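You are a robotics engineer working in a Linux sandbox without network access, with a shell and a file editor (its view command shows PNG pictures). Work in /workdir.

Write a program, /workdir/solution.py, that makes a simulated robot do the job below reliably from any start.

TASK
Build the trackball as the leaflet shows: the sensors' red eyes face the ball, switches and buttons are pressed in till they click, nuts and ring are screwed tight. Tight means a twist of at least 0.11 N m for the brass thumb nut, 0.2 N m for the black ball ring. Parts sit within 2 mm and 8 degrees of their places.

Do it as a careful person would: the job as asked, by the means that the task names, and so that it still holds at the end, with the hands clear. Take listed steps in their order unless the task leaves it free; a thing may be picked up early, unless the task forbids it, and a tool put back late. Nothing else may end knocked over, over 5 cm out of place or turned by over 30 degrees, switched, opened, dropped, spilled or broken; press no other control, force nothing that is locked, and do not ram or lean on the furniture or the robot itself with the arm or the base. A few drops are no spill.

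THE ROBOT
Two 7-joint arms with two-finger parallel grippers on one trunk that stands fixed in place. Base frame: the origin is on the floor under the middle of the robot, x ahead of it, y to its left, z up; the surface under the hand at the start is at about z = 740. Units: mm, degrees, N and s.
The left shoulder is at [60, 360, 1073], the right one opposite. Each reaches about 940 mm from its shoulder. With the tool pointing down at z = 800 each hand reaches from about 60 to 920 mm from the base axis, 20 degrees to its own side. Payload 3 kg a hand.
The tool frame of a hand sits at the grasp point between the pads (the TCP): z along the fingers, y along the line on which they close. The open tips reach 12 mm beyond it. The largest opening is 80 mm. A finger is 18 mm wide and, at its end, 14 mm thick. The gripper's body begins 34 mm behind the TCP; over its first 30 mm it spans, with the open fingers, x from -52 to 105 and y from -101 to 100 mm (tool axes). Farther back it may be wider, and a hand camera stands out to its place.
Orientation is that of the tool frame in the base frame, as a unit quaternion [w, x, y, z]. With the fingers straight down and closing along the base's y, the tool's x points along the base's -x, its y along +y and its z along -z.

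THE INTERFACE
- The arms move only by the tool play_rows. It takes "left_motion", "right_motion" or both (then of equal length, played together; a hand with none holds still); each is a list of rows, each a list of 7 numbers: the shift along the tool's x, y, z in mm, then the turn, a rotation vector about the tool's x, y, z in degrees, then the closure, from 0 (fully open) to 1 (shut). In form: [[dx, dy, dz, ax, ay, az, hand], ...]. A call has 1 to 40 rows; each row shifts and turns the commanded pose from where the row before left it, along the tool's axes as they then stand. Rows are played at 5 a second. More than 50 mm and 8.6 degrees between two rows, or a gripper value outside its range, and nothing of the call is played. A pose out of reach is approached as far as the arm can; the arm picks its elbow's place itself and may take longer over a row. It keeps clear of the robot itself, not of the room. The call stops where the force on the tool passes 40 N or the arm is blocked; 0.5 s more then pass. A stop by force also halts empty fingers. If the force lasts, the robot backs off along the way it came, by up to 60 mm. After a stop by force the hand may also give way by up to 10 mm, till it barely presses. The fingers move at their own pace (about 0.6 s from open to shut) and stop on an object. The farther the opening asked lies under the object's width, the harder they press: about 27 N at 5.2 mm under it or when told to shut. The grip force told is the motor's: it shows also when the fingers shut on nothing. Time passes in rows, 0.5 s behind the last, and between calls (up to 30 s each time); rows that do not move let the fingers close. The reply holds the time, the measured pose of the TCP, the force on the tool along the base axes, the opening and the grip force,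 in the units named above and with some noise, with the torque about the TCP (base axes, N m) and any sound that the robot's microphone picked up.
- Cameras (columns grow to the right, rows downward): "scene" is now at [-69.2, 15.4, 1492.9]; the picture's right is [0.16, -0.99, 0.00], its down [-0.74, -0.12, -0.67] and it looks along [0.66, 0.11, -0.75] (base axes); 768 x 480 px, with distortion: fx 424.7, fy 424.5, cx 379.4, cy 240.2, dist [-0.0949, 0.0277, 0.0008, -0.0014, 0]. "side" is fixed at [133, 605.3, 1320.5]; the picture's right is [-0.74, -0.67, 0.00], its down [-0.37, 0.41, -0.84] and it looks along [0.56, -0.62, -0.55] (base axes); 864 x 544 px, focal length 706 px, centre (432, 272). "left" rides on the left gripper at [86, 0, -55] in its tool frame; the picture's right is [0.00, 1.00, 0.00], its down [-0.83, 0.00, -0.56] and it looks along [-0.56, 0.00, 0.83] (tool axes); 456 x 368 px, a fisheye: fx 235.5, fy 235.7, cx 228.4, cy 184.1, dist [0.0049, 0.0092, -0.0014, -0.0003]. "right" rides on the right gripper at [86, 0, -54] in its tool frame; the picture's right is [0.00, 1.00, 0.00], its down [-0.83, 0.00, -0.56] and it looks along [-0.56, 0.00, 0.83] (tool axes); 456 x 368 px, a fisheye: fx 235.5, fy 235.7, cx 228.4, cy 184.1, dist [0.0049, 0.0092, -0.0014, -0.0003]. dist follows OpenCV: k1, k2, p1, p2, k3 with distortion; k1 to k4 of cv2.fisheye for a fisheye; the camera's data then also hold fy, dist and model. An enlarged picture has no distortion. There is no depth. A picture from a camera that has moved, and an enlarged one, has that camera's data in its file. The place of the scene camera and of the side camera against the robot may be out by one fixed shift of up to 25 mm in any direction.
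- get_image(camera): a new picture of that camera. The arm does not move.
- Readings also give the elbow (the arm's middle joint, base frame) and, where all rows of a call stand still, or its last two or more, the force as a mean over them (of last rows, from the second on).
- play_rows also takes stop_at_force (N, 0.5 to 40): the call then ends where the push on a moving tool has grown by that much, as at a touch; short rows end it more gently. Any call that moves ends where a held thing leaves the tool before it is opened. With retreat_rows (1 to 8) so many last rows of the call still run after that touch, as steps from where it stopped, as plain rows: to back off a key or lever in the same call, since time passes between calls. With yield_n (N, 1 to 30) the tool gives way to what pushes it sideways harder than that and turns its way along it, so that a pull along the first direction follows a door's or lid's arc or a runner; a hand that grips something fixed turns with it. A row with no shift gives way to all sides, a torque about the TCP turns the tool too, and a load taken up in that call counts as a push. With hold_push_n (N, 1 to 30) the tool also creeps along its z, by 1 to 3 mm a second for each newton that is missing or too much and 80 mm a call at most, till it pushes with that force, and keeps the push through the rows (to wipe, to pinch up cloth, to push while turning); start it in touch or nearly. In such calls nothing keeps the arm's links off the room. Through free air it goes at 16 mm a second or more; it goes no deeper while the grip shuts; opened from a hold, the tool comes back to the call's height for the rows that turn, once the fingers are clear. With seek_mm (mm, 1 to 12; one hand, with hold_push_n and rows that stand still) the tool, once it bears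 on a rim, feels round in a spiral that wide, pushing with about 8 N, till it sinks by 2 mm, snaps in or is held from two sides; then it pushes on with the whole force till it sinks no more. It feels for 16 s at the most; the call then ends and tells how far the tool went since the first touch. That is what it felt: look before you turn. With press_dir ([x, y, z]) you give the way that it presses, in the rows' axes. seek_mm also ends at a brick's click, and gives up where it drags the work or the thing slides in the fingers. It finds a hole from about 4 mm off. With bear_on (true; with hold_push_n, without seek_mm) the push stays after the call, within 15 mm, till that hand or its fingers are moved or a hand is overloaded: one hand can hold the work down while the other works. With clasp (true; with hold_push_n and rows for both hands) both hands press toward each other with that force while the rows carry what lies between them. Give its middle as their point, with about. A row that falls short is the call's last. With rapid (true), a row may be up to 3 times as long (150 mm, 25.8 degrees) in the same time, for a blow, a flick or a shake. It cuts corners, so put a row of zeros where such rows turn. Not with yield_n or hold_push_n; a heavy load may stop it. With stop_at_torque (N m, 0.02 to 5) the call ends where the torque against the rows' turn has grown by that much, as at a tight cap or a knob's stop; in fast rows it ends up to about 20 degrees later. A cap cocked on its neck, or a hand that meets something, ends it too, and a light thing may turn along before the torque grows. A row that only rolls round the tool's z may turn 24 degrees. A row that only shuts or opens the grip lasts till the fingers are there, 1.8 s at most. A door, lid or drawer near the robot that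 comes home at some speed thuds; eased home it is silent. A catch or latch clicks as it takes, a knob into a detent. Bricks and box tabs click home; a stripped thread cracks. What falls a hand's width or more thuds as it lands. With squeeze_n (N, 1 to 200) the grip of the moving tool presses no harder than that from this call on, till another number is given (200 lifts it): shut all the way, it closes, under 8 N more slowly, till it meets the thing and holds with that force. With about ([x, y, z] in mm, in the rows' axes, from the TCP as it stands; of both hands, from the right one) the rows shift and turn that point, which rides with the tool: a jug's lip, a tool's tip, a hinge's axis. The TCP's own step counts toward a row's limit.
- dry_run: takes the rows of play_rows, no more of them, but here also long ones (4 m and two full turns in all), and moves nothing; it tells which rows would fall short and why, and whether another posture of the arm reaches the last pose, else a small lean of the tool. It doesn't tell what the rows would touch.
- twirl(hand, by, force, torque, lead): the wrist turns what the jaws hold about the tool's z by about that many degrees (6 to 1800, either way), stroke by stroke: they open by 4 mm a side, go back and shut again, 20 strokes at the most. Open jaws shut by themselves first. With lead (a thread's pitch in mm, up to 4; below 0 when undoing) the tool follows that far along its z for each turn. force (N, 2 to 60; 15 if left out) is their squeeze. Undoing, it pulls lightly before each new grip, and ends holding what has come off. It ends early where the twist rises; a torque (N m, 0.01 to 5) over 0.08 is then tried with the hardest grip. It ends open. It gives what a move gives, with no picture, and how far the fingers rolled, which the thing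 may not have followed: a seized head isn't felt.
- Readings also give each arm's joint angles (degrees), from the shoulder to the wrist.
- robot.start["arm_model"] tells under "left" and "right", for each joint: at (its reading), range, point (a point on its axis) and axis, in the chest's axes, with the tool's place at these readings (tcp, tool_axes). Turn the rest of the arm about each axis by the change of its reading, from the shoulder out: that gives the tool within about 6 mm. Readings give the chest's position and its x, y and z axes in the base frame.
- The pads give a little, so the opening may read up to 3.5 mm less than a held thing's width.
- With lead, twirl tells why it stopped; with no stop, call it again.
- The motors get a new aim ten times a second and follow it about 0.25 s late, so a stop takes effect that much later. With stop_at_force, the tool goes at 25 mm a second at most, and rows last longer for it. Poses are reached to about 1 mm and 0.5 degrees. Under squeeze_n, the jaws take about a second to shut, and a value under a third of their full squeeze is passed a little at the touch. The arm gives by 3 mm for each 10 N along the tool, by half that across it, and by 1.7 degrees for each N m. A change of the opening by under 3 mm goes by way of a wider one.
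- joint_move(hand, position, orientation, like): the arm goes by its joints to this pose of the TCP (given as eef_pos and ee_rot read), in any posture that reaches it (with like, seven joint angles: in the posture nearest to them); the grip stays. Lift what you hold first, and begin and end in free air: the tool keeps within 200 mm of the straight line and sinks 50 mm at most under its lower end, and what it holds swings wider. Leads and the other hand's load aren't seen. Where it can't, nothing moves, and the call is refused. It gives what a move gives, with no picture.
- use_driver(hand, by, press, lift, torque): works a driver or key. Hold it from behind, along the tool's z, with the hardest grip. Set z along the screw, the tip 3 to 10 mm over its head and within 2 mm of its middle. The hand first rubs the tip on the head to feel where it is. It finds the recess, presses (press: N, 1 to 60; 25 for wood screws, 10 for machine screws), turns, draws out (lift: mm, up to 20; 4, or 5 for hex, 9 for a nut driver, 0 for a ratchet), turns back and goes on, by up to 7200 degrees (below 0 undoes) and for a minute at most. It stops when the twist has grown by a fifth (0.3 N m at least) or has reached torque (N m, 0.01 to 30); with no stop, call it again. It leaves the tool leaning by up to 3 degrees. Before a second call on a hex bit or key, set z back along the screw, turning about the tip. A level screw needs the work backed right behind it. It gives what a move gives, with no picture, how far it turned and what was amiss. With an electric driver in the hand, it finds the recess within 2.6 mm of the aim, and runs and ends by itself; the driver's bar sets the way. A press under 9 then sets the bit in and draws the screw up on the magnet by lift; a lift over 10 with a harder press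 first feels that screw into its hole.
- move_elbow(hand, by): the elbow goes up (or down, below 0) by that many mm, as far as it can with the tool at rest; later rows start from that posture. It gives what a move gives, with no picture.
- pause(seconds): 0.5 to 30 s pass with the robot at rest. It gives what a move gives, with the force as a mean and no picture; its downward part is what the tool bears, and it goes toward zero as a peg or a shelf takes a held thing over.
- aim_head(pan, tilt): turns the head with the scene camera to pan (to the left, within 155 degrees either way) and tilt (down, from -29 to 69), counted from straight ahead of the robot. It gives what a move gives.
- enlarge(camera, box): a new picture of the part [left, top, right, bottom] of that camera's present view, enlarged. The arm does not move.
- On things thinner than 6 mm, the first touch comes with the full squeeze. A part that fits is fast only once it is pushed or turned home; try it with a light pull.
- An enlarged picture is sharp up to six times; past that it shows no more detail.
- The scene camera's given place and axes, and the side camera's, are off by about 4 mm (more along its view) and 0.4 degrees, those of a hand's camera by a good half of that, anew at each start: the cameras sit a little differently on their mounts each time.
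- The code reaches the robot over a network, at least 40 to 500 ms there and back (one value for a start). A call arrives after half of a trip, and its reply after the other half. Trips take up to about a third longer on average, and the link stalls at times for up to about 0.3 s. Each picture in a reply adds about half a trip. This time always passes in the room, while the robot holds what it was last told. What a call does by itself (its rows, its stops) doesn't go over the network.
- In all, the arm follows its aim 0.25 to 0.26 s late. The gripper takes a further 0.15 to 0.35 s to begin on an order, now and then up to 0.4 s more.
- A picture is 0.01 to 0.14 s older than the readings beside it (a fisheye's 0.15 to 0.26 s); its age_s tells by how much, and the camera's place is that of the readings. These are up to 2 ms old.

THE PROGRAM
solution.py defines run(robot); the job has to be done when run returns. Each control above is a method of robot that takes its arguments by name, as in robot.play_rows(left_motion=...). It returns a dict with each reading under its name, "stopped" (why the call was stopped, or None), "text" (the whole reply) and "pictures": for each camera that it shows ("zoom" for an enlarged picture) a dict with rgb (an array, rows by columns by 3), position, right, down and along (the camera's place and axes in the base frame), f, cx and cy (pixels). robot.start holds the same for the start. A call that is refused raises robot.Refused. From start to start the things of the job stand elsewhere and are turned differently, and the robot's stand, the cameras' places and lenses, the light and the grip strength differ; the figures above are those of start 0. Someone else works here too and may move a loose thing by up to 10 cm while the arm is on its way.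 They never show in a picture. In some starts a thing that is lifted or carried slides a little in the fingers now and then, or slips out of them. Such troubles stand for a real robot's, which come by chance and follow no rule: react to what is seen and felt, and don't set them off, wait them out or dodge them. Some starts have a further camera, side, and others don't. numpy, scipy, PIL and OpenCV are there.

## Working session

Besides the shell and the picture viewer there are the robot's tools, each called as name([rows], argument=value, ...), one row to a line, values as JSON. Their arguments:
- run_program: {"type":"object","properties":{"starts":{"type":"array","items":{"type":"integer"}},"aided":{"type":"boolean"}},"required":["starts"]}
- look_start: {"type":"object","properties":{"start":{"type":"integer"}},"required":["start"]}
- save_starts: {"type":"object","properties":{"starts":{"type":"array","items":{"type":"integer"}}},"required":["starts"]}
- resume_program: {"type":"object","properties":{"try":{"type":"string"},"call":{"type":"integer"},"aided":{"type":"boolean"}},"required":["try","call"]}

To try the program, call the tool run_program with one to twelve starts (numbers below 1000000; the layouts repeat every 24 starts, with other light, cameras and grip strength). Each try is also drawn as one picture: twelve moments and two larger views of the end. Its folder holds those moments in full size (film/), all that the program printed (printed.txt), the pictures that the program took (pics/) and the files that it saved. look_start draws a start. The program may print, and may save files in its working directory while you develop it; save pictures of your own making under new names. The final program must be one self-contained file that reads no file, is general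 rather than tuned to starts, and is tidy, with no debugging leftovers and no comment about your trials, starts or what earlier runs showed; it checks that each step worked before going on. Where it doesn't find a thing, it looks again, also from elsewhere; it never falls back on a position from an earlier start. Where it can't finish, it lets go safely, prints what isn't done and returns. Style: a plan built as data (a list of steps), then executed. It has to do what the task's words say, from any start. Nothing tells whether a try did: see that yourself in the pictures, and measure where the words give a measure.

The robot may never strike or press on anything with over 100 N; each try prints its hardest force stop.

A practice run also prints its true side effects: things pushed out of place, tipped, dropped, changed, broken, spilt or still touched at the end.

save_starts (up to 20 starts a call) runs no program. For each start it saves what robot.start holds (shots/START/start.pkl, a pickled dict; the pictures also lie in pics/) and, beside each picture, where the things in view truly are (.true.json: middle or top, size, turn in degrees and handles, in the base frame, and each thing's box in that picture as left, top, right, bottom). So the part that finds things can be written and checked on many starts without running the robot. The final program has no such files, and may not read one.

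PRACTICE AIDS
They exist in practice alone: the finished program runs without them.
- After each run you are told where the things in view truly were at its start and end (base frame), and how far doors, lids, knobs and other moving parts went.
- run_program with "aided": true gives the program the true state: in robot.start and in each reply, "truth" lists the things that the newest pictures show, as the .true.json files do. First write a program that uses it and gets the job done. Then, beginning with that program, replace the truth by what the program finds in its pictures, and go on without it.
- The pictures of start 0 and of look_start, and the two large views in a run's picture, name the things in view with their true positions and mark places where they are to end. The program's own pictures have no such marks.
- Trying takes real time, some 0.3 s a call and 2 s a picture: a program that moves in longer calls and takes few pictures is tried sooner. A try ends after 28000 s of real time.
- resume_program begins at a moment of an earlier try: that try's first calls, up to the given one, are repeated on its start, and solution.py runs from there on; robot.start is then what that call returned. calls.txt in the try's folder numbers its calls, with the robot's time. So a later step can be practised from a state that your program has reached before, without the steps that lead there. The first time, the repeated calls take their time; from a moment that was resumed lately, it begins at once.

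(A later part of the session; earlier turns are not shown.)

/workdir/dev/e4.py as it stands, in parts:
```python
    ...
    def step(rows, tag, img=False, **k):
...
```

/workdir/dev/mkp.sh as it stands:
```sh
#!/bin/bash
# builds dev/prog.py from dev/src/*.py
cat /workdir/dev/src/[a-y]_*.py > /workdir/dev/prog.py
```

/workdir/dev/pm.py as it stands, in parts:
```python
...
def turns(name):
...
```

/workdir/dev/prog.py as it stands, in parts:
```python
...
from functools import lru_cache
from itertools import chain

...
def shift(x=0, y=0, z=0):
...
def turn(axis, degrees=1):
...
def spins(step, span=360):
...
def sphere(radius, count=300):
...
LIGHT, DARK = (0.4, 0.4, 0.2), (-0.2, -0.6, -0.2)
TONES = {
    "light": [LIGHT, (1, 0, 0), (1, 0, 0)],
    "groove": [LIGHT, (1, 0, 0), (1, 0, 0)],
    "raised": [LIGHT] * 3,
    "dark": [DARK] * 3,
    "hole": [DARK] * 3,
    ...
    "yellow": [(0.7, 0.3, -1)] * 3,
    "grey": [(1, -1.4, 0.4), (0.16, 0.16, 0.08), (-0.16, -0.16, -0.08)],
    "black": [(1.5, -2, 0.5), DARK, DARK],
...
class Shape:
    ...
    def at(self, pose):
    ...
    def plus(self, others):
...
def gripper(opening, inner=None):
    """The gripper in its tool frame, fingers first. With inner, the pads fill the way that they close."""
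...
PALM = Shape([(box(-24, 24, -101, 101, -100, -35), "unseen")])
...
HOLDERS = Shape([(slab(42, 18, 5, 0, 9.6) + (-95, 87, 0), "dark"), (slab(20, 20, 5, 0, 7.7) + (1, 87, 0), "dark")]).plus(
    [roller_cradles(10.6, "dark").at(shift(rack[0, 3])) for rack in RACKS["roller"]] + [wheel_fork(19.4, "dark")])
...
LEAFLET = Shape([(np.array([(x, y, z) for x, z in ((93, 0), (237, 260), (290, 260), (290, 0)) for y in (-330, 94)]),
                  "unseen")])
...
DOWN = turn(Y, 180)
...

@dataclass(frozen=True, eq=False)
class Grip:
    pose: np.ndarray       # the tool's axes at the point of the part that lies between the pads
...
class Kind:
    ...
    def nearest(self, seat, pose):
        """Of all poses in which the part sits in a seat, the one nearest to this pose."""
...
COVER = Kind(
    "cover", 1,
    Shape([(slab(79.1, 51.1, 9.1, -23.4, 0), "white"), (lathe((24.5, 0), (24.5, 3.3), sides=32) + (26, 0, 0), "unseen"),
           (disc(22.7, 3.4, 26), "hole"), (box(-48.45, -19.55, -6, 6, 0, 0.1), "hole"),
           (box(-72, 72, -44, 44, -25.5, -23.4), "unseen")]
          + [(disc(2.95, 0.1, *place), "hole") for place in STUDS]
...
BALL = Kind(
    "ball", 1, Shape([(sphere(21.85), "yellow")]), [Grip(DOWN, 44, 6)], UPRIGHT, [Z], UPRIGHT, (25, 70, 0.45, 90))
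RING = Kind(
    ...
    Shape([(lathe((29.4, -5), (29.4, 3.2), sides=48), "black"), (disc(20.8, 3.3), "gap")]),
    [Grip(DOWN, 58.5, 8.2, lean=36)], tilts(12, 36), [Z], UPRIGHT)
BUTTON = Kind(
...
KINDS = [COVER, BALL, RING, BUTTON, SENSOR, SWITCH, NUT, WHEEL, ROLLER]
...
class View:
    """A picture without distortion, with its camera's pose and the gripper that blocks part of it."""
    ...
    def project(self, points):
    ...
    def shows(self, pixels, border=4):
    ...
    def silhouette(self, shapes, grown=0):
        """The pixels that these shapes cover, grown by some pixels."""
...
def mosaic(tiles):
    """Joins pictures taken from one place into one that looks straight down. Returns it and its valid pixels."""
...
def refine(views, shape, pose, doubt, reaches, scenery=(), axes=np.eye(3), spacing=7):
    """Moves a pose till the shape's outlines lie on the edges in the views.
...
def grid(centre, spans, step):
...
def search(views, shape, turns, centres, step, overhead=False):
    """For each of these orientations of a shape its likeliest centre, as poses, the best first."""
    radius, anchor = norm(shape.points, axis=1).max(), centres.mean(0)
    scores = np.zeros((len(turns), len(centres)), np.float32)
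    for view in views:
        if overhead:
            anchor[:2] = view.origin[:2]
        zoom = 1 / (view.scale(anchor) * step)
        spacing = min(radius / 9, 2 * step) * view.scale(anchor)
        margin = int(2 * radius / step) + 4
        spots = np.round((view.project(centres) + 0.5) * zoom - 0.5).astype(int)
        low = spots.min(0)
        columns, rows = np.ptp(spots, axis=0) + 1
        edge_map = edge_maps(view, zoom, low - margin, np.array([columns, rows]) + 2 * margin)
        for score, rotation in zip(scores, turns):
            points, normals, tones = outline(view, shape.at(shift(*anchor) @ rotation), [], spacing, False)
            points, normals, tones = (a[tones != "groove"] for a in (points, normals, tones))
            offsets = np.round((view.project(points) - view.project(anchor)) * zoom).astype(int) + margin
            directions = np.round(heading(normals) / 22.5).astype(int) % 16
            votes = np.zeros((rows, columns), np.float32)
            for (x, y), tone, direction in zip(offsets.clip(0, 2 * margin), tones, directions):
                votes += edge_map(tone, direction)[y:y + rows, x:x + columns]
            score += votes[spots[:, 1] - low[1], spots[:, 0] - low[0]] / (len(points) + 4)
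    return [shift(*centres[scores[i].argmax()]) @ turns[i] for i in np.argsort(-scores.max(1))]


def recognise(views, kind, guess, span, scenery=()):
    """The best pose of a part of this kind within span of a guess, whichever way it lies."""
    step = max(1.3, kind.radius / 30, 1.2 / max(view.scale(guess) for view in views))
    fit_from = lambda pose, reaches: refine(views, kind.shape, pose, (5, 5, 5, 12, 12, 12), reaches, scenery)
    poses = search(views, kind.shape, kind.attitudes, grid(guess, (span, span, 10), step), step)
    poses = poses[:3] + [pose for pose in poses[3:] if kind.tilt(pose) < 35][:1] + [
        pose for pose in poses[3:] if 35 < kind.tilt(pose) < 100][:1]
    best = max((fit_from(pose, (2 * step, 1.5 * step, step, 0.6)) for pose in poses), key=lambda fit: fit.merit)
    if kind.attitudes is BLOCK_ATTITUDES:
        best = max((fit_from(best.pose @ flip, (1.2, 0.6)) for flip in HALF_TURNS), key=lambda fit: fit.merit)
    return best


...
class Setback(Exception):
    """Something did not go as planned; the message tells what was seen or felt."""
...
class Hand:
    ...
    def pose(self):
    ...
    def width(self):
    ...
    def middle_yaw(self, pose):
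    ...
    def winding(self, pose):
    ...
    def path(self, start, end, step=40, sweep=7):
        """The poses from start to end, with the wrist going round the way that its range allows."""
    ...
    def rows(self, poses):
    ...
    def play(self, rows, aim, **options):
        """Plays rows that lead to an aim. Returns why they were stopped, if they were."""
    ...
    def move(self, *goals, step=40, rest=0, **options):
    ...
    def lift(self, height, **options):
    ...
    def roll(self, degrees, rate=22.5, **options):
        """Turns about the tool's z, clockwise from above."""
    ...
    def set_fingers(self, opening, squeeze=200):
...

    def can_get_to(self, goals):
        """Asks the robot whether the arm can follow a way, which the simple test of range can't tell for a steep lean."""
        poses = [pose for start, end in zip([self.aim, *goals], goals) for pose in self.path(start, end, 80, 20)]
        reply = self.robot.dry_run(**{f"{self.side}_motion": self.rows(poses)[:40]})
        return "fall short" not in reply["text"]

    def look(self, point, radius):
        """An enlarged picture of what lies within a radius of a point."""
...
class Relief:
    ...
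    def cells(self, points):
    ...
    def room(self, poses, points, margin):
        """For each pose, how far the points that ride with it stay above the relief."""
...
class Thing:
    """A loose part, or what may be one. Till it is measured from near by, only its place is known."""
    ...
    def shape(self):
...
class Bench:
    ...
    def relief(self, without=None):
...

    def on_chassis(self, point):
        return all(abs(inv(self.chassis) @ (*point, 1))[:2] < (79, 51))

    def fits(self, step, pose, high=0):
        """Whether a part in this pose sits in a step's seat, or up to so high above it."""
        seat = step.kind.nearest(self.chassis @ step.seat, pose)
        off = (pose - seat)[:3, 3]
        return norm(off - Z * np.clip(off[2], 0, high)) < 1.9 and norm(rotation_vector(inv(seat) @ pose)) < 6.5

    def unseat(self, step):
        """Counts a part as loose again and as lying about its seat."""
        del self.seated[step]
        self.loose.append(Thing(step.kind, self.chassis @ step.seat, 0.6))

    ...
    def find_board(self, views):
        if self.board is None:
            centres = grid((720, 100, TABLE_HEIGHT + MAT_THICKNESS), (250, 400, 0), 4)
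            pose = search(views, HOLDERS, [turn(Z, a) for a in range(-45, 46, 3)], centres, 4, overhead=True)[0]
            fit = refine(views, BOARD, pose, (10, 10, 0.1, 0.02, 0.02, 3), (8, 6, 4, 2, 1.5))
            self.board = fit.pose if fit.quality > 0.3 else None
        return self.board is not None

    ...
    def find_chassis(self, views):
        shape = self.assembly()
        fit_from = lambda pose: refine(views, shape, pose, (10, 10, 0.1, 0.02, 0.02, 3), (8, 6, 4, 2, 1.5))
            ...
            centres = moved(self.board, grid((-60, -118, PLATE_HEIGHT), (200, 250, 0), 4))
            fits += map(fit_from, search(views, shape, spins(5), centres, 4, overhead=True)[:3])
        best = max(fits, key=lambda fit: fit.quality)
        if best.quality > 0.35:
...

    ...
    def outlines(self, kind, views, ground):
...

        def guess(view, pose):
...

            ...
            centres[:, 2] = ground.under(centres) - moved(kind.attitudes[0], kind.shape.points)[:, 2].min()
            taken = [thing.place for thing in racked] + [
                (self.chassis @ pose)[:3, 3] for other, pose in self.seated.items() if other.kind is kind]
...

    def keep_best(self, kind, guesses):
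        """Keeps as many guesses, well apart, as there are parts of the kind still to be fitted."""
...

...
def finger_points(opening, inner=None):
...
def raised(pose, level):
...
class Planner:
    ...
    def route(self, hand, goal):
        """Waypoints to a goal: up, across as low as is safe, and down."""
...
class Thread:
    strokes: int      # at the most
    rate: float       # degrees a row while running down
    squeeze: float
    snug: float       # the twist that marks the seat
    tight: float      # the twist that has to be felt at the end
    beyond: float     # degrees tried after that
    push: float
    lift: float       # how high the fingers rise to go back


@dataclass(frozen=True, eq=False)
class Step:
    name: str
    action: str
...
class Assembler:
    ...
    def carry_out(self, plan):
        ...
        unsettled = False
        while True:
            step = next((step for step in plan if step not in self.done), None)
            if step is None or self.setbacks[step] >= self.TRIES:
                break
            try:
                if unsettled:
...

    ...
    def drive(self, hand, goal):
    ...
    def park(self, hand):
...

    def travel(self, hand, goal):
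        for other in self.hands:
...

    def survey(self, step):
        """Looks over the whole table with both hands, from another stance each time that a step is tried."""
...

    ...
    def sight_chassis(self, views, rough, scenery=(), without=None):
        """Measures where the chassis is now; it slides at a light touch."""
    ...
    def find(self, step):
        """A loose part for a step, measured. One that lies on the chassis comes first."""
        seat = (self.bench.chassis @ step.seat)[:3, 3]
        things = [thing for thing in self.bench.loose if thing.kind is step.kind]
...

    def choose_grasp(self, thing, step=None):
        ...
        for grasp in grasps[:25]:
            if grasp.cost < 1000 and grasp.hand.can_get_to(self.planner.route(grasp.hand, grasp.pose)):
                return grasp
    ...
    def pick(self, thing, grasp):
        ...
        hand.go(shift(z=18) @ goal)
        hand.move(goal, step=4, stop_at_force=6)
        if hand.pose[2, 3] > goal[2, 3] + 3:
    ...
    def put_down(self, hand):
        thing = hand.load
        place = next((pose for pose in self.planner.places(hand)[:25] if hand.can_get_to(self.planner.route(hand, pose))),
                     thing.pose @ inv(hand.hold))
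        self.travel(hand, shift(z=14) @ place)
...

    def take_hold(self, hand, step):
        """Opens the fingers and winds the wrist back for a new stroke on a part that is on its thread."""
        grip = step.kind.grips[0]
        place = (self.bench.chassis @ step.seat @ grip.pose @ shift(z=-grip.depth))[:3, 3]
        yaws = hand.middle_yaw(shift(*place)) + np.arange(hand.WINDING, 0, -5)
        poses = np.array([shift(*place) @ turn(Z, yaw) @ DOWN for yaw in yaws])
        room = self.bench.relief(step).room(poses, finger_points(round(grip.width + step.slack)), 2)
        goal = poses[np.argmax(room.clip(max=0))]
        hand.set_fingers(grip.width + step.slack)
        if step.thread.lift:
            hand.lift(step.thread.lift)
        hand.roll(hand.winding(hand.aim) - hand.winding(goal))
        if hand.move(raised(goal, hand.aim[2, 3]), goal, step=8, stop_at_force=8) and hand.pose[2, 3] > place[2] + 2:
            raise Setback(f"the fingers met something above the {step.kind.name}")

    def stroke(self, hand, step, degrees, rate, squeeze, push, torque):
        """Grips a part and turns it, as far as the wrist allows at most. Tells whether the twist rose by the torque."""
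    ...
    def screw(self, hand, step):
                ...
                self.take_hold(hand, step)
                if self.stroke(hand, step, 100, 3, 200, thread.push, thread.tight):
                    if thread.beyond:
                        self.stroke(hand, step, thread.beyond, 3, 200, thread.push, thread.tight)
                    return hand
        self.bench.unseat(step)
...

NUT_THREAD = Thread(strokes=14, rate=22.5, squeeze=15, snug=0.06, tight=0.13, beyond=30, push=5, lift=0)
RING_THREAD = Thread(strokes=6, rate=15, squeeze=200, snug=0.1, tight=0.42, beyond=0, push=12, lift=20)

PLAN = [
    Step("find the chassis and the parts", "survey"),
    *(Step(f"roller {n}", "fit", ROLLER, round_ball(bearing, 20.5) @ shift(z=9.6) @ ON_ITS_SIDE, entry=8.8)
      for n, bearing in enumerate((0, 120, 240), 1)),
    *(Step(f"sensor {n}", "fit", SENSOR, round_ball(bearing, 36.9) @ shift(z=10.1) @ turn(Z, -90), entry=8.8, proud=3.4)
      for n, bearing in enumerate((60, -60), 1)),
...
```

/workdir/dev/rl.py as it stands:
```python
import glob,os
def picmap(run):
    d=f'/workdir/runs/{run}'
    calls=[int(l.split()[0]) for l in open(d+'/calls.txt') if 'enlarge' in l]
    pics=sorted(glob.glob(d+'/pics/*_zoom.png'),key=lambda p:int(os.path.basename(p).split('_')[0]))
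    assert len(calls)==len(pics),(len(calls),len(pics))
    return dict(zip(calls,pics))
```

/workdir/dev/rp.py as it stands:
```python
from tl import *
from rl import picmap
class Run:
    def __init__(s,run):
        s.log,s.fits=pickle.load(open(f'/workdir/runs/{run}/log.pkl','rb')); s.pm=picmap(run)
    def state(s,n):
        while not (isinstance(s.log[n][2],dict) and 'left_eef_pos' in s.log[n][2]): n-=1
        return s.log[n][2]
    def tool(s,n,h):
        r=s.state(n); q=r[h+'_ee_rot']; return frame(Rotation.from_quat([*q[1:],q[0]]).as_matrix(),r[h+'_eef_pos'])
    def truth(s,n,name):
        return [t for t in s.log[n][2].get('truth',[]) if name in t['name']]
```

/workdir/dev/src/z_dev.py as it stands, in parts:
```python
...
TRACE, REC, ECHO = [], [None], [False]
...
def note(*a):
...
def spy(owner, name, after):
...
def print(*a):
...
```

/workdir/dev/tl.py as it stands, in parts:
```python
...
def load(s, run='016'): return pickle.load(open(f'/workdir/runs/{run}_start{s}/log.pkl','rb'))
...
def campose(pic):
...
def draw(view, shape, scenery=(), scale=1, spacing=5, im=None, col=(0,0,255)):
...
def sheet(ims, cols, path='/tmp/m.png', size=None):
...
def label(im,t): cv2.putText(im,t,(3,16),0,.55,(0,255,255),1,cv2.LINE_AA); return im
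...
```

View /tmp/m.png

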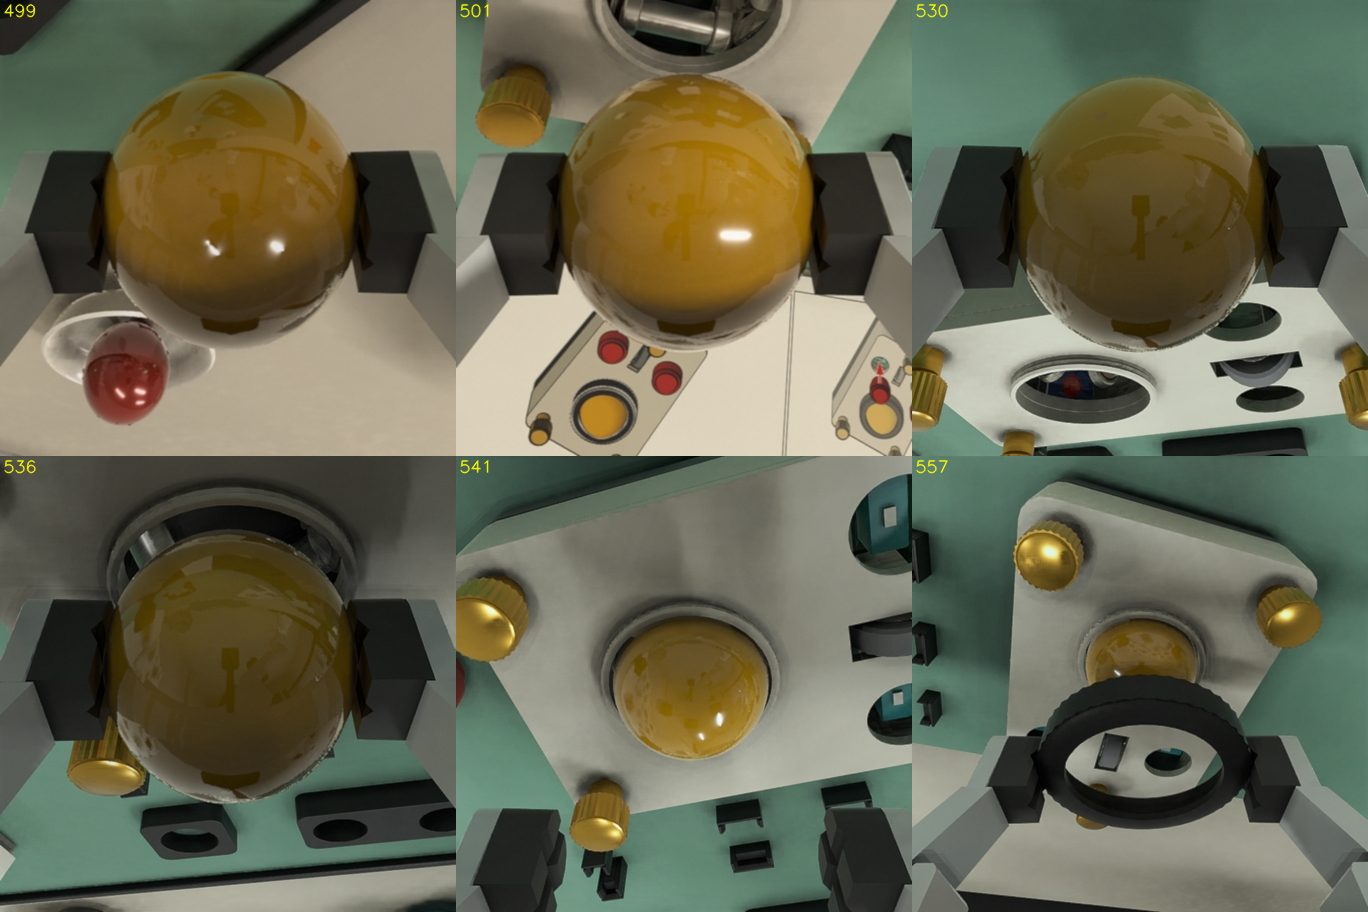

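```bash
cd /workdir/dev; cat > ed.py <<'E'
import glob
def _find(a):
    hits=[f for f in sorted(glob.glob('/workdir/dev/src/*.py')) if a in open(f).read()]
    assert len(hits)==1,(a,hits); s=open(hits[0]).read(); assert s.count(a)==1,(a,s.count(a)); return hits[0],s
def sub(a,b):
    f,s=_find(a); open(f,'w').write(s.replace(a,b))
def between(a,z,b):
    "replaces from a up to (not including) z"
    f,s=_find(a); i=s.index(a); j=s.index(z,i+1) if z else len(s); open(f,'w').write(s[:i]+b+s[j:])
E
cp -r src src_020; python3 - <<'E'
from ed import *
# dry run with the other hand out of the way
between('    def travel(self, hand, goal):','    def survey(','''    def make_room(self, hand):
        for other in self.hands:
            if other is not hand:
                self.park(other)

    def travel(self, hand, goal):
        self.make_room(hand)
        self.drive(hand, goal)

    def can_get_to(self, hand, goal):
        self.make_room(hand)
        return hand.can_follow(self.planner.route(hand, goal))

''')
sub('    def can_get_to(self, goals):','    def can_follow(self, goals):')
sub('grasp.hand.can_get_to(self.planner.route(grasp.hand, grasp.pose))','self.can_get_to(grasp.hand, grasp.pose)')
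sub('''if hand.can_get_to(self.planner.route(hand, pose))),
                     thing.pose''','''if self.can_get_to(hand, pose)),
                     thing.pose''')
sub('hand.move(goal, step=4, stop_at_force=6)','hand.move(goal, step=2, stop_at_force=6)')
# threads
between('    strokes: int      # at the most','@dataclass(frozen=True, eq=False)\nclass Step','''    strokes: int      # at the most
    depth: float      # how far beyond the TCP the part's middle lies when it is home
    rate: float       # degrees a row while running down
    squeeze: float
    snug: float       # the twist that marks the seat
    tight: float      # the twist that has to be felt at the end
    beyond: float     # degrees tried after that, in which the fingers may slip
    limit: float      # the twist that ends those
    push: float
    lift: float       # how high the fingers rise to go back


''')
between('NUT_THREAD = ','PLAN = [','''NUT_THREAD = Thread(strokes=14, depth=11, rate=22.5, squeeze=15, snug=0.06, tight=0.13, beyond=30, limit=0.25,
                    push=5, lift=0)
RING_THREAD = Thread(strokes=8, depth=10.5, rate=12, squeeze=200, snug=0.1, tight=0.36, beyond=12, limit=0.42,
                     push=12, lift=20)

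''')
between('    def take_hold(self, hand, step):','    def stroke(','''    def take_hold(self, hand, step):
        """Opens the fingers and winds the wrist back for a new stroke on a part that is on its thread."""
        thread, opening = step.thread, step.kind.grips[0].width + step.slack
        hand.set_fingers(opening)
        if thread.lift:
            hand.lift(thread.lift, rest=2)
            self.sight_chassis([hand.look(self.bench.seat(step)[:3, 3], 75)], rough=True)
        place = (*self.bench.seat(step)[:2, 3], self.bench.PLATE + step.seat[2, 3] + thread.depth)
        yaws = hand.middle_yaw(shift(*place)) + np.arange(hand.WINDING, 0, -5)
        poses = np.array([shift(*place) @ turn(Z, yaw) @ DOWN for yaw in yaws])
        goal = poses[np.argmax(self.bench.relief(step).room(poses, finger_points(round(opening)), 2).clip(max=0))]
        hand.roll(hand.winding(hand.aim) - hand.winding(goal))
        if hand.move(raised(goal, hand.aim[2, 3]), goal, step=5, stop_at_force=8) and hand.pose[2, 3] > place[2] + 2:
            raise Setback(f"the fingers met something above the {step.kind.name}")

''')
sub('''                if self.stroke(hand, step, 100, 3, 200, thread.push, thread.tight):
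                    if thread.beyond:
                        self.stroke(hand, step, thread.beyond, 3, 200, thread.push, thread.tight)
''','''                if self.stroke(hand, step, 50, 3, 200, thread.push, thread.tight):
                    self.stroke(hand, step, thread.beyond, 3, 200, thread.push, thread.limit)
''')
sub('Grip(DOWN, 58.5, 8.2, lean=36)','Grip(DOWN, 58.5, 9.5, lean=36)')
sub('''    def on_chassis(self, point):''','''    def seat(self, step):
        return self.chassis @ step.seat

    def on_chassis(self, point):''')
import re,glob
for f in glob.glob('src/[e-g]*.py'):
    s=open(f).read()
    s=s.replace('(self.bench.chassis @ step.seat)[','self.bench.seat(step)[').replace('self.bench.chassis @ step.seat','self.bench.seat(step)').replace('bench.chassis @ step.seat','bench.seat(step)')
    s=s.replace('nearest(self.chassis @ step.seat,','nearest(self.seat(step),').replace('Thing(step.kind, self.chassis @ step.seat,','Thing(step.kind, self.seat(step),')
    open(f,'w').write(s)
# search gives place after place
sub('''    """For each of these orientations of a shape its likeliest centre, as poses, the best first."""''','''    """Yields, for one likely place after the other, a pose of a shape in each of these orientations, the best first."""''')
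sub('''    return [shift(*centres[scores[i].argmax()]) @ turns[i] for i in np.argsort(-scores.max(1))]
''','''    while True:
        poses = [shift(*centres[scores[i].argmax()]) @ turns[i] for i in np.argsort(-scores.max(1))]
        yield poses
        scores[:, norm(centres - poses[0][:3, 3], axis=1) < radius] = 0
''')
sub('poses = search(views, kind.shape, kind.attitudes, grid(guess, (span, span, 10), step), step)','poses = next(search(views, kind.shape, kind.attitudes, grid(guess, (span, span, 10), step), step))')
sub('pose = search(views, HOLDERS, [turn(Z, a) for a in range(-45, 46, 3)], centres, 4, overhead=True)[0]','pose = next(search(views, HOLDERS, [turn(Z, a) for a in range(-45, 46, 3)], centres, 4, overhead=True))[0]')
sub('search(views, shape, spins(5), centres, 4, overhead=True)[:3]','next(search(views, shape, spins(5), centres, 4, overhead=True))[:3]')
sub('from itertools import chain','from itertools import chain, islice')
between('            taken = [thing.place for thing in racked] + [','    def keep_best(','''            free = (centres[:, 2] < self.PLATE + 40) & (self.clutter[tuple(ground.cells(centres).T)] == 0)
            known = [LEAFLET.at(self.board), *(thing.kind.shape.at(thing.pose) for thing in racked + self.loose
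                                               if thing.score > 0.6 or thing in racked),
                     *(kind.shape.at(self.seat(other)) for other in self.seated if other.kind is kind)]
            for view in views:
                near = centres[free & view.shows(view.project(centres))]
                near = near[~view.silhouette(known, 5)[tuple(view.project(near).astype(int).T[::-1])]]
                for poses in islice(search([view], kind.shape, kind.attitudes, near, step, True), int(250 / kind.radius)):
                    yield from (guess(view, pose) for pose in poses[:2])

''')
E
cat >> rp.py <<'E'
import json
def _J(p): j=json.load(open(p)); return {k:np.array(v) if isinstance(v,list) else v for k,v in j.items()}
def _pic(s,n): return cv2.imread(s.pm[n])[...,::-1].copy(), s.log[n][2]['pictures']['zoom']
def _mount(s,h):
    if not hasattr(s,'mnt'): s.mnt={}
    if h not in s.mnt:
        mount=inv(s.tool(0,h))@campose(s.log[0][2]['pictures'][h]); n=next(i for i,e in enumerate(s.log) if e[0]=='enlarge' and e[1]['camera']==h); rgb,j=_pic(s,n)
        fit=refine([View(rgb,mount,j['f'],(j['cx']-.5,j['cy']-.5))],gripper(s.width(n,h)).at(inv(mount)),mount,(2.5,2.5,5,.15,.15,.2),(6,4,3,2,1,.6,.6),axes=mount[:3,:3],spacing=4)
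        s.mnt[h]=mount@inv(fit.pose)@mount
    return s.mnt[h]
def _state_for(s,n,h):
    while n and not (isinstance(s.log[n][2],dict) and (h+'_motion' in s.log[n][1] and s.log[n][0]=='play_rows' or s.log[n][1].get('hand')==h)): n-=1
    return n
def _width(s,n,h): return float(np.clip(s.log[_state_for(s,n,h)][2][h+'_width'],0,80))
def _view(s,n):
    h=s.log[n][1]['camera']; rgb,j=_pic(s,n); tool=s.tool(_state_for(s,n,h),h)
    v=View(rgb,tool@_mount(s,h),j['f'],(j['cx']-.5,j['cy']-.5),[gripper(s.width(n,h)).plus([PALM]).at(tool)]); v.tool=tool; return v
def _mosaics(s,last):
    ns=[n for n in range(last,0,-1) if s.log[n][0]=='enlarge'][:10]
    return [mosaic([s.view(n) for n in sorted([n for n in ns if s.log[n][1]['camera']==h][:4])]) for h in ('left','right')]
Run.view,Run.width,Run.mosaics=_view,_width,_mosaics
E
bash mkp.sh; cat > t24.py <<'E'
from rp import *
import prog
res={}
for s in (0,1,2,3,4,7):
    R=Run(f'020_start{s}')
    tr=open(f'/workdir/runs/020_start{s}/trace.txt').read().split('\n'); on=False
    for l in tr:
        if '== fit' in l: on=l.endswith('fit ball')
        if on and '  load' in l:
            n=int(l[1:].split()[0]); v=R.view(n); t=R.truth(n,'yellow')[0]; c=np.array(t['centre'])
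            for name,tone in (('y',[(0.7,0.3,-1)]*3),('yd',[(0.7,0.3,-1),(-.1,-.3,-.1),(-.1,-.3,-.1)]),('yD',[(0.7,0.3,-1),DARK,DARK]),('ydl',[(0.7,0.3,-1),(-.1,-.3,-.1),(.16,.16,.08)])):
                TONES['yellow']=tone
                f=refine([v],BALL.shape,v.tool@shift(z=6),(0.5,0.3,0.8,0.8,2.5,1),(1,.6,.6),(),v.tool[:3,:3],spacing=5); res.setdefault(name,[]).append((f.quality,*(f.pose[:3,3]-c)))
for k,r in res.items(): r=np.array(r); print(k,len(r),r.mean(0),r.std(0),r[:,0].min())
E
python3 t24.py; python3 t20.py 2>&1 | cut -c1-900
```

```text
y 20 [ 0.52  0.72  0.23 -0.09] [0.13 0.98 0.51 0.43] 0.25
yd 20 [ 0.6   0.73  0.22 -0.05] [0.16 1.01 0.51 0.5 ] 0.22485207100591717
yD 20 [ 0.63  0.74  0.26 -0.1 ] [0.15 0.99 0.49 0.54] 0.27218934911242604
ydl 20 [0.66 0.63 0.16 0.08] [0.15 0.97 0.58 0.38] 0.3058823529411765
124 [([598, 19, 766], 0.34), ([597, -2, 772], 0.41), ([597, -2, 772], 0.46), ([597, -2, 772], 0.41), ([598, 55, 772], 0.38), ([597, 56, 772], 0.31), ([596, 6, 786], 0.44), ([596, 6, 786], 0.33), ([597, 30, 786], 0.33), ([596, 30, 786], 0.37), ([869, 383, 747], 0.09), ([862, 381, 747], 0.24), ([676, 54, 775], 0.34), ([628, 19, 766], 0.25), ([628, 19, 766], 0.25), ([744, 295, 758], 0.22), ([744, 295, 758], 0.22), ([745, 294, 758], 0.19), ([606, 67, 766], 0.35), ([574, 11, 766], 0.27), ([574, 11, 766], 0.27), ([670, 295, 758], 0.28), ([670, 295, 758], 0.28), ([673, -13, 775], 0.36), ([673, -13, 775], 0.36), ([879, 294, 758], 0.15), ([879, 294, 758], 0.15), ([606, -22, 766], 0.24), ([641, 203, 753], 0.33), ([642, 203, 753], 0.35), ([613, 203, 753], 0.22), ([595, 29, 786], 0.38), ([595, 29, 786], 0.38), ([598, 38, 772], 0.27), ([598, 38, 772], 0.27), ([595, -14, 772], 0.55), ([595, -14, 772],
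12.4
   true [455.46  73.61 747.01] 0.2807017543859649 53
   true [456.99  73.12 747.  ] 0.6229508196721312 57
143 [([608, -253, 753], 0.22), ([606, -252, 753], 0.2), ([549, -251, 753], 0.38), ([598, -6, 772], 0.34), ([598, -6, 772], 0.34), ([570, -251, 753], 0.34), ([570, -251, 753], 0.34), ([593, 4, 786], 0.25), ([584, -252, 753], 0.16), ([593, 4, 786], 0.25), ([593, 4, 786], 0.25), ([596, 46, 772], 0.43), ([596, 46, 772], 0.43), ([672, 53, 775], 0.35), ([672, 53, 775], 0.35), ([803, -253, 753], 0.15), ([803, -253, 753], 0.15), ([905, -252, 753], 0.08), ([819, -247, 753], 0.15), ([905, -252, 753], 0.08), ([781, -253, 753], 0.15), ([905, -252, 753], 0.08), ([905, -252, 753], 0.08), ([742, -265, 747], 0.36), ([742, -265, 747], 0.36), ([755, 295, 758], 0.2), ([736, -256, 758], 0.27), ([755, 295, 758], 0.2), ([593, -13, 772], 0.43), ([641, 203, 753], 0.29), ([641, 203, 753], 0.29), ([593, 36, 772], 0.4), ([593, 36, 772], 0.4), ([669, -23, 775], 0.35), ([669, -23, 775], 0.35), ([607, 203, 753], 0.2)
15.2
   true [457.32  74.07 746.99] 0.25925925925925924 50
   true [456.97  72.64 746.97] 0.5344827586206896 54
160 [([598, 54, 772], 0.4), ([597, 34, 772], 0.37), ([597, 34, 772], 0.37), ([598, 22, 766], 0.34), ([597, 15, 766], 0.35), ([599, 23, 786], 0.32), ([597, 23, 786], 0.31), ([599, 23, 786], 0.32), ([595, -5, 772], 0.25), ([597, -5, 772], 0.28), ([861, 372, 747], 0.29), ([860, 370, 747], 0.05), ([573, -8, 766], 0.13), ([573, -9, 766], 0.25), ([621, 128, 757], 0.13), ([606, -18, 766], 0.32), ([606, -18, 766], 0.32), ([596, 65, 753], 0.39), ([596, 65, 753], 0.39), ([627, 5, 766], 0.3), ([627, 5, 766], 0.3), ([571, 132, 757], 0.11), ([571, 132, 757], 0.11), ([879, 370, 747], 0.05), ([879, 370, 747], 0.05), ([669, 127, 757], 0.09), ([669, 127, 757], 0.09), ([672, 55, 775], 0.32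), ([596, -21, 772], 0.49), ([459, 54, 747], 0.12), ([459, 54, 747], 0.12), ([596, 16, 766], 0.36), ([596, 16, 766], 0.36), ([596, 15, 766], 0.41), ([596, 20, 786], 0.42), ([669, -27, 775], 0.22), ([597, 39, 772], 0.4), 
12.3
   true [459.44  74.17 746.94] 0.7213114754098361 57
   true [456.8   73.28 747.  ] 0.36764705882352944 64
```

```bash
cd /workdir/dev; cat > t24.py <<'E'
from rp import *
ims=[]
for s in (0,1,2,3,4,7):
    R=Run(f'020_start{s}')
    tr=open(f'/workdir/runs/020_start{s}/trace.txt').read().split('\n'); on=False
    for l in tr:
        if '== fit' in l: on=l.endswith('fit ball')
        if on and '  load' in l:
            n=int(l[1:].split()[0]); v=R.view(n); t=R.truth(n,'yellow')[0]; c=np.array(t['centre']); out=[]
            for name,tone in (('y',[(0.7,0.3,-1)]*3),('ydl',[(0.7,0.3,-1),(-.1,-.3,-.1),(.16,.16,.08)])):
              for reaches in ((1,.6,.6),(2.5,1.5,1,.6,.6)):
                TONES['yellow']=tone
                f=refine([v],BALL.shape,v.tool@shift(z=6),(0.5,0.3,0.8,0.8,2.5,1),reaches,(),v.tool[:3,:3],spacing=5); out.append('%.2f'%f.quality)
            print(s,n,l.split('load')[1][:12],out,(inv(v.tool)@f.pose)[:3,3],(inv(v.tool)@[*c,1])[:3])
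            if f.quality<.62: ims.append(label(draw(v,BALL.shape.at(f.pose)),f'{s} {n}'))
sheet(ims[:3],3)
E
python3 t24.py
```

```text
0 443  True q0.62  ['0.65', '0.65', '0.80', '0.80'] [-0.08 -0.1   5.58] [0.   0.09 5.5 ]
0 445  True q0.56  ['0.53', '0.55', '0.69', '0.69'] [-0.33  0.17  5.78] [0.38 0.21 6.2 ]
0 449  True q0.57  ['0.55', '0.55', '0.76', '0.77'] [-0.2   0.02  5.73] [-0.23 -0.14  5.9 ]
1 508  True q0.62  ['0.63', '0.63', '0.81', '0.80'] [-0.21 -0.06  6.79] [-0.43  0.38  6.8 ]
1 510  True q0.53  ['0.53', '0.49', '0.72', '0.62'] [-0.27  0.14  6.8 ] [-0.58 -0.3   7.4 ]
1 514  True q0.59  ['0.60', '0.60', '0.74', '0.83'] [0.02 0.   6.69] [-0.58 -0.3   6.8 ]
2 499  True q0.48  ['0.47', '0.50', '0.65', '0.63'] [ 0.71 -0.08  5.77] [ 1.05 -0.36  5.9 ]
2 501  False q0.42 ['0.37', '0.40', '0.62', '0.61'] [ 0.1  -0.01  5.87] [0.82 0.36 5.4 ]
2 530  True q0.65  ['0.59', '0.64', '0.69', '0.80'] [-0.14 -0.04  4.77] [-0.94  0.34  5.9 ]
2 532  True q0.63  ['0.50', '0.61', '0.61', '0.67'] [-0.38 -0.01  4.69] [-1.18 -0.51  5.3 ]
2 536  True q0.63  ['0.50', '0.69', '0.68', '0.78'] [ 0.06 -0.05  4.73] [-1.32  0.14  5.5 ]
3 525  True q0.70  ['0.25', '0.66', '0.31', '0.74'] [ 1.8  -0.04  7.25] [3.02 0.3  6.7 ]
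3 528  True q0.58  ['0.27', '0.40', '0.31', '0.61'] [0.65 0.07 7.58] [ 2.56 -0.39  6.68]
3 532  True q0.82  ['0.33', '0.78', '0.37', '0.77'] [ 1.39 -0.19  7.34] [3.05 0.07 6.68]
4 461  True q0.67  ['0.66', '0.67', '0.76', '0.75'] [0.71 0.01 5.61] [ 1.21 -0.08  5.4 ]
4 463  True q0.51  ['0.51', '0.53', '0.79', '0.78'] [ 0.52 -0.05  5.79] [1.16 0.6  5.2 ]
4 467  True q0.59  ['0.57', '0.57', '0.68', '0.77'] [0.73 0.05 5.47] [1.37 0.26 5.9 ]
7 440  True q0.68  ['0.75', '0.75', '0.81', '0.80'] [0.7  0.05 5.51] [ 1.27 -0.13  4.9 ]
7 442  True q0.50  ['0.45', '0.48', '0.70', '0.69'] [0.33 0.01 6.04] [1.44 0.51 5.39]
7 446  True q0.66  ['0.63', '0.65', '0.80', '0.81'] [ 0.75 -0.04  5.31] [ 1.05 -0.33  5.7 ]
```

View /tmp/m.png

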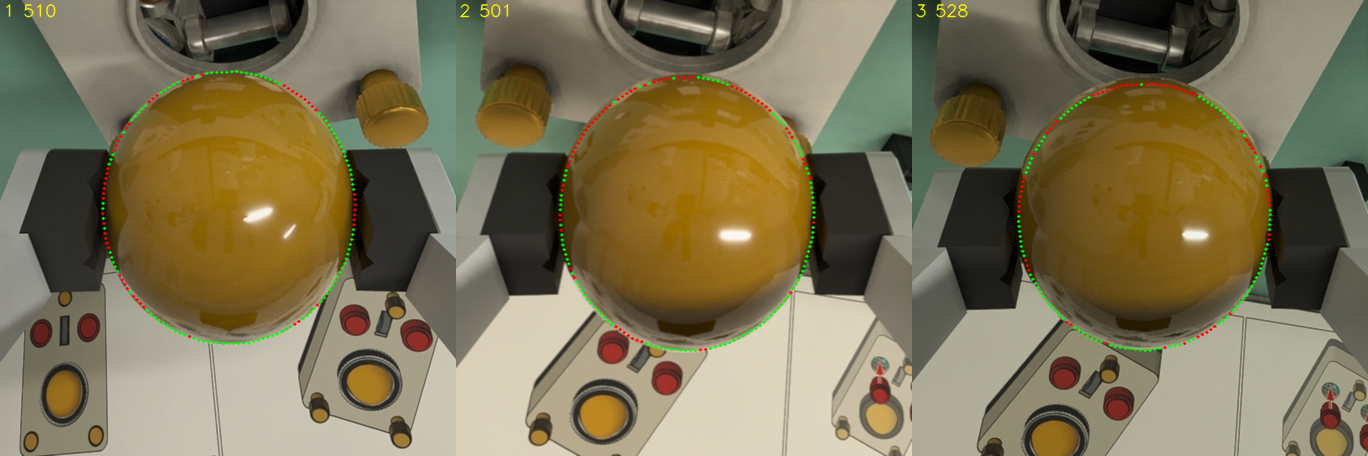

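```bash
cd /workdir/dev; python3 - <<'E'
from ed import *
sub('''    "grey": [(1, -1.4, 0.4),''','''    "glossy": [(0.7, 0.3, -1), (-0.1, -0.3, -0.1), (0.16, 0.16, 0.08)],
    "grey": [(1, -1.4, 0.4),''')
sub('(sphere(21.85), "yellow")','(sphere(21.85), "glossy")')
E
cat > src/z_drop.txt <<'E'

# ---- practice only: let parts fall in transit, and fill in from the truth what a survey misses
CHANCE = dict(roller=.55, wheel=.7, sensor=.35, switch=.35, cover=.35, nut=.3, ball=.3, ring=.4, button=.35)
FILL = True
SEED = 0
DROPPED = set()
_insert = Assembler.insert
def _drop(self, hand, step):
    rng = np.random.default_rng([int(abs(hand.robot.start['left_eef_pos'][0]) * 10), PLAN.index(step), SEED])
    if step not in DROPPED and rng.random() < CHANCE[step.kind.name]:
        DROPPED.add(step)
        seating = self.planner.seating(hand, step, hand.hold, hand.width)
        self.make_room(hand)
        goals = self.planner.route(hand, shift(z=step.entry + 34) @ seating @ shift(y=2.5 * hand.hold[1, 3]))
        speed = rng.choice([40, 16])
        poses = [p for a, b in zip([hand.aim, *goals], goals) for p in hand.path(a, b, speed)]
        k = int(rng.integers(len(poses))); poses = (poses + poses[-1:] * 3)[:k + 3]; rows = hand.rows(poses)
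        for r in rows[k:]: r[6] = float(1 - (hand.width + 8) / 80)
        hand.play(rows, poses[-1]); hand.set_fingers(0); hand.robot.pause(seconds=2)
        note('DROP', step.kind.name, 'speed', speed, 'row', k, 'at', (poses[k] @ hand.hold)[:3, 3])
        if not step.kind.colour: hand.look(np.array([*poses[k][:2, 3], 750]), 150)
        raise Setback('injected drop')
    DROPPED.add(step)
    return _insert(self, hand, step)
Assembler.insert = _drop
def _fill(r, b, m):
    if not r: return
    T = {}
    for name, k, rep in [e for e in REC[0].log if e[0] == 'enlarge'][-8:]:
        for t in rep.get('truth', []): T[t['name'], tuple(round(c / 4) for c in t['centre'])] = t
    for kind in KINDS:
        seats = [b.seat(s)[:3, 3] for s in b.seated if s.kind is kind]
        true = [t for t in T.values() if t['name'].split()[-1] == kind.name and t['centre'][0] < 920 and (kind is not BALL or 'yellow' in t['name'])
                and all(norm((t['centre'] - s)[:2]) > 5 for s in seats)]
        near = lambda th, t: norm((th.place - t['centre'])[:2]) < 13
        for t in true:
            if not any(near(th, t) for th in b.loose if th.kind is kind):
                note('MISS', kind.name, t['centre'], 'tilt', t['tilt'])
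                wrong = [th for th in b.loose if th.kind is kind and not any(near(th, u) for u in true)]
                if FILL:
                    if wrong: b.loose.remove(wrong[-1])
                    b.loose.append(Thing(kind, shift(*t['centre']) @ shift(z=11 * (kind is COVER)) @ kind.attitudes[0], 0.6))
            elif any(s.kind is kind for s in DROPPED if s not in b.seated): note('seen', kind.name, t['centre'], 'tilt', t['tilt'])
spy(Bench, 'take_stock', _fill)
E
cat > mkdrop.sh <<'E'
#!/bin/bash
bash /workdir/dev/mkp.sh; cat /workdir/dev/prog.py /workdir/dev/src/z_dev.py /workdir/dev/src/z_drop.txt > /workdir/solution.py; cd /workdir; python3 -c "import solution"
E
bash mkdrop.sh; (timeout 500 python3 t8.py ball 2>&1 | tail -5) & (timeout 500 python3 t12.py 0 3 5 2>&1 | cut -c1-400); wait
```

```text
ball 12 q 0.87 0.77 d [ 0.03  0.07 -0.07] [0.21 0.36 0.42] ang [26.7  0. ] t 0.3
0 True 8.9 cover 0.93/1/-10 (F0.30) | ball 0.81/2/5 (F0.56) | ring 0.65/2/1 (F0.32) | button 0.98/2/-2 0.90/1/-2 (F0.52) | sensor 0.77/3/-0 0.63/4/-0 | switch 0.84/2/-0 0.81/2/-0 (F0.32) | nut 0.99/2/0 0.99/3/0 0.78/4/0 (F0.39) | wheel 0.93/2/0 | roller 0.88/2/0 0.86/2/0 0.80/2/0
3 True 12.1 cover 0.97/1/-11 (F0.32) | ball 0.96/1/5 (F0.54) | ring 0.56/3/1 (F0.34) | button 0.98/1/-2 0.93/0/-2 (F0.52) | sensor 0.88/2/-0 0.88/0/-1 | switch 0.85/1/-1 0.67/1/-0 (F0.39) | nut 0.92/3/0 0.78/3/0 0.75/2/0 (F0.55) | wheel 0.88/2/0 | roller 0.81/0/0 0.80/1/0 0.77/0/0
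5 True 9.4 cover 0.99/1/-10 (F0.32) | ball 1.01/1/5 (F0.49) | ring 0.59/2/0 (F0.32) | button 0.87/1/-0 0.81/3/-10 (F0.57) | sensor 0.83/3/-0 0.80/4/-0 | switch 0.81/0/-0 0.66/5/-0 (F0.35) | nut 0.82/3/0 0.81/4/0 0.76/5/0 (F0.42) | wheel 0.88/3/0 | roller 0.81/3/0 0.79/3/0 0.69/3/0
```

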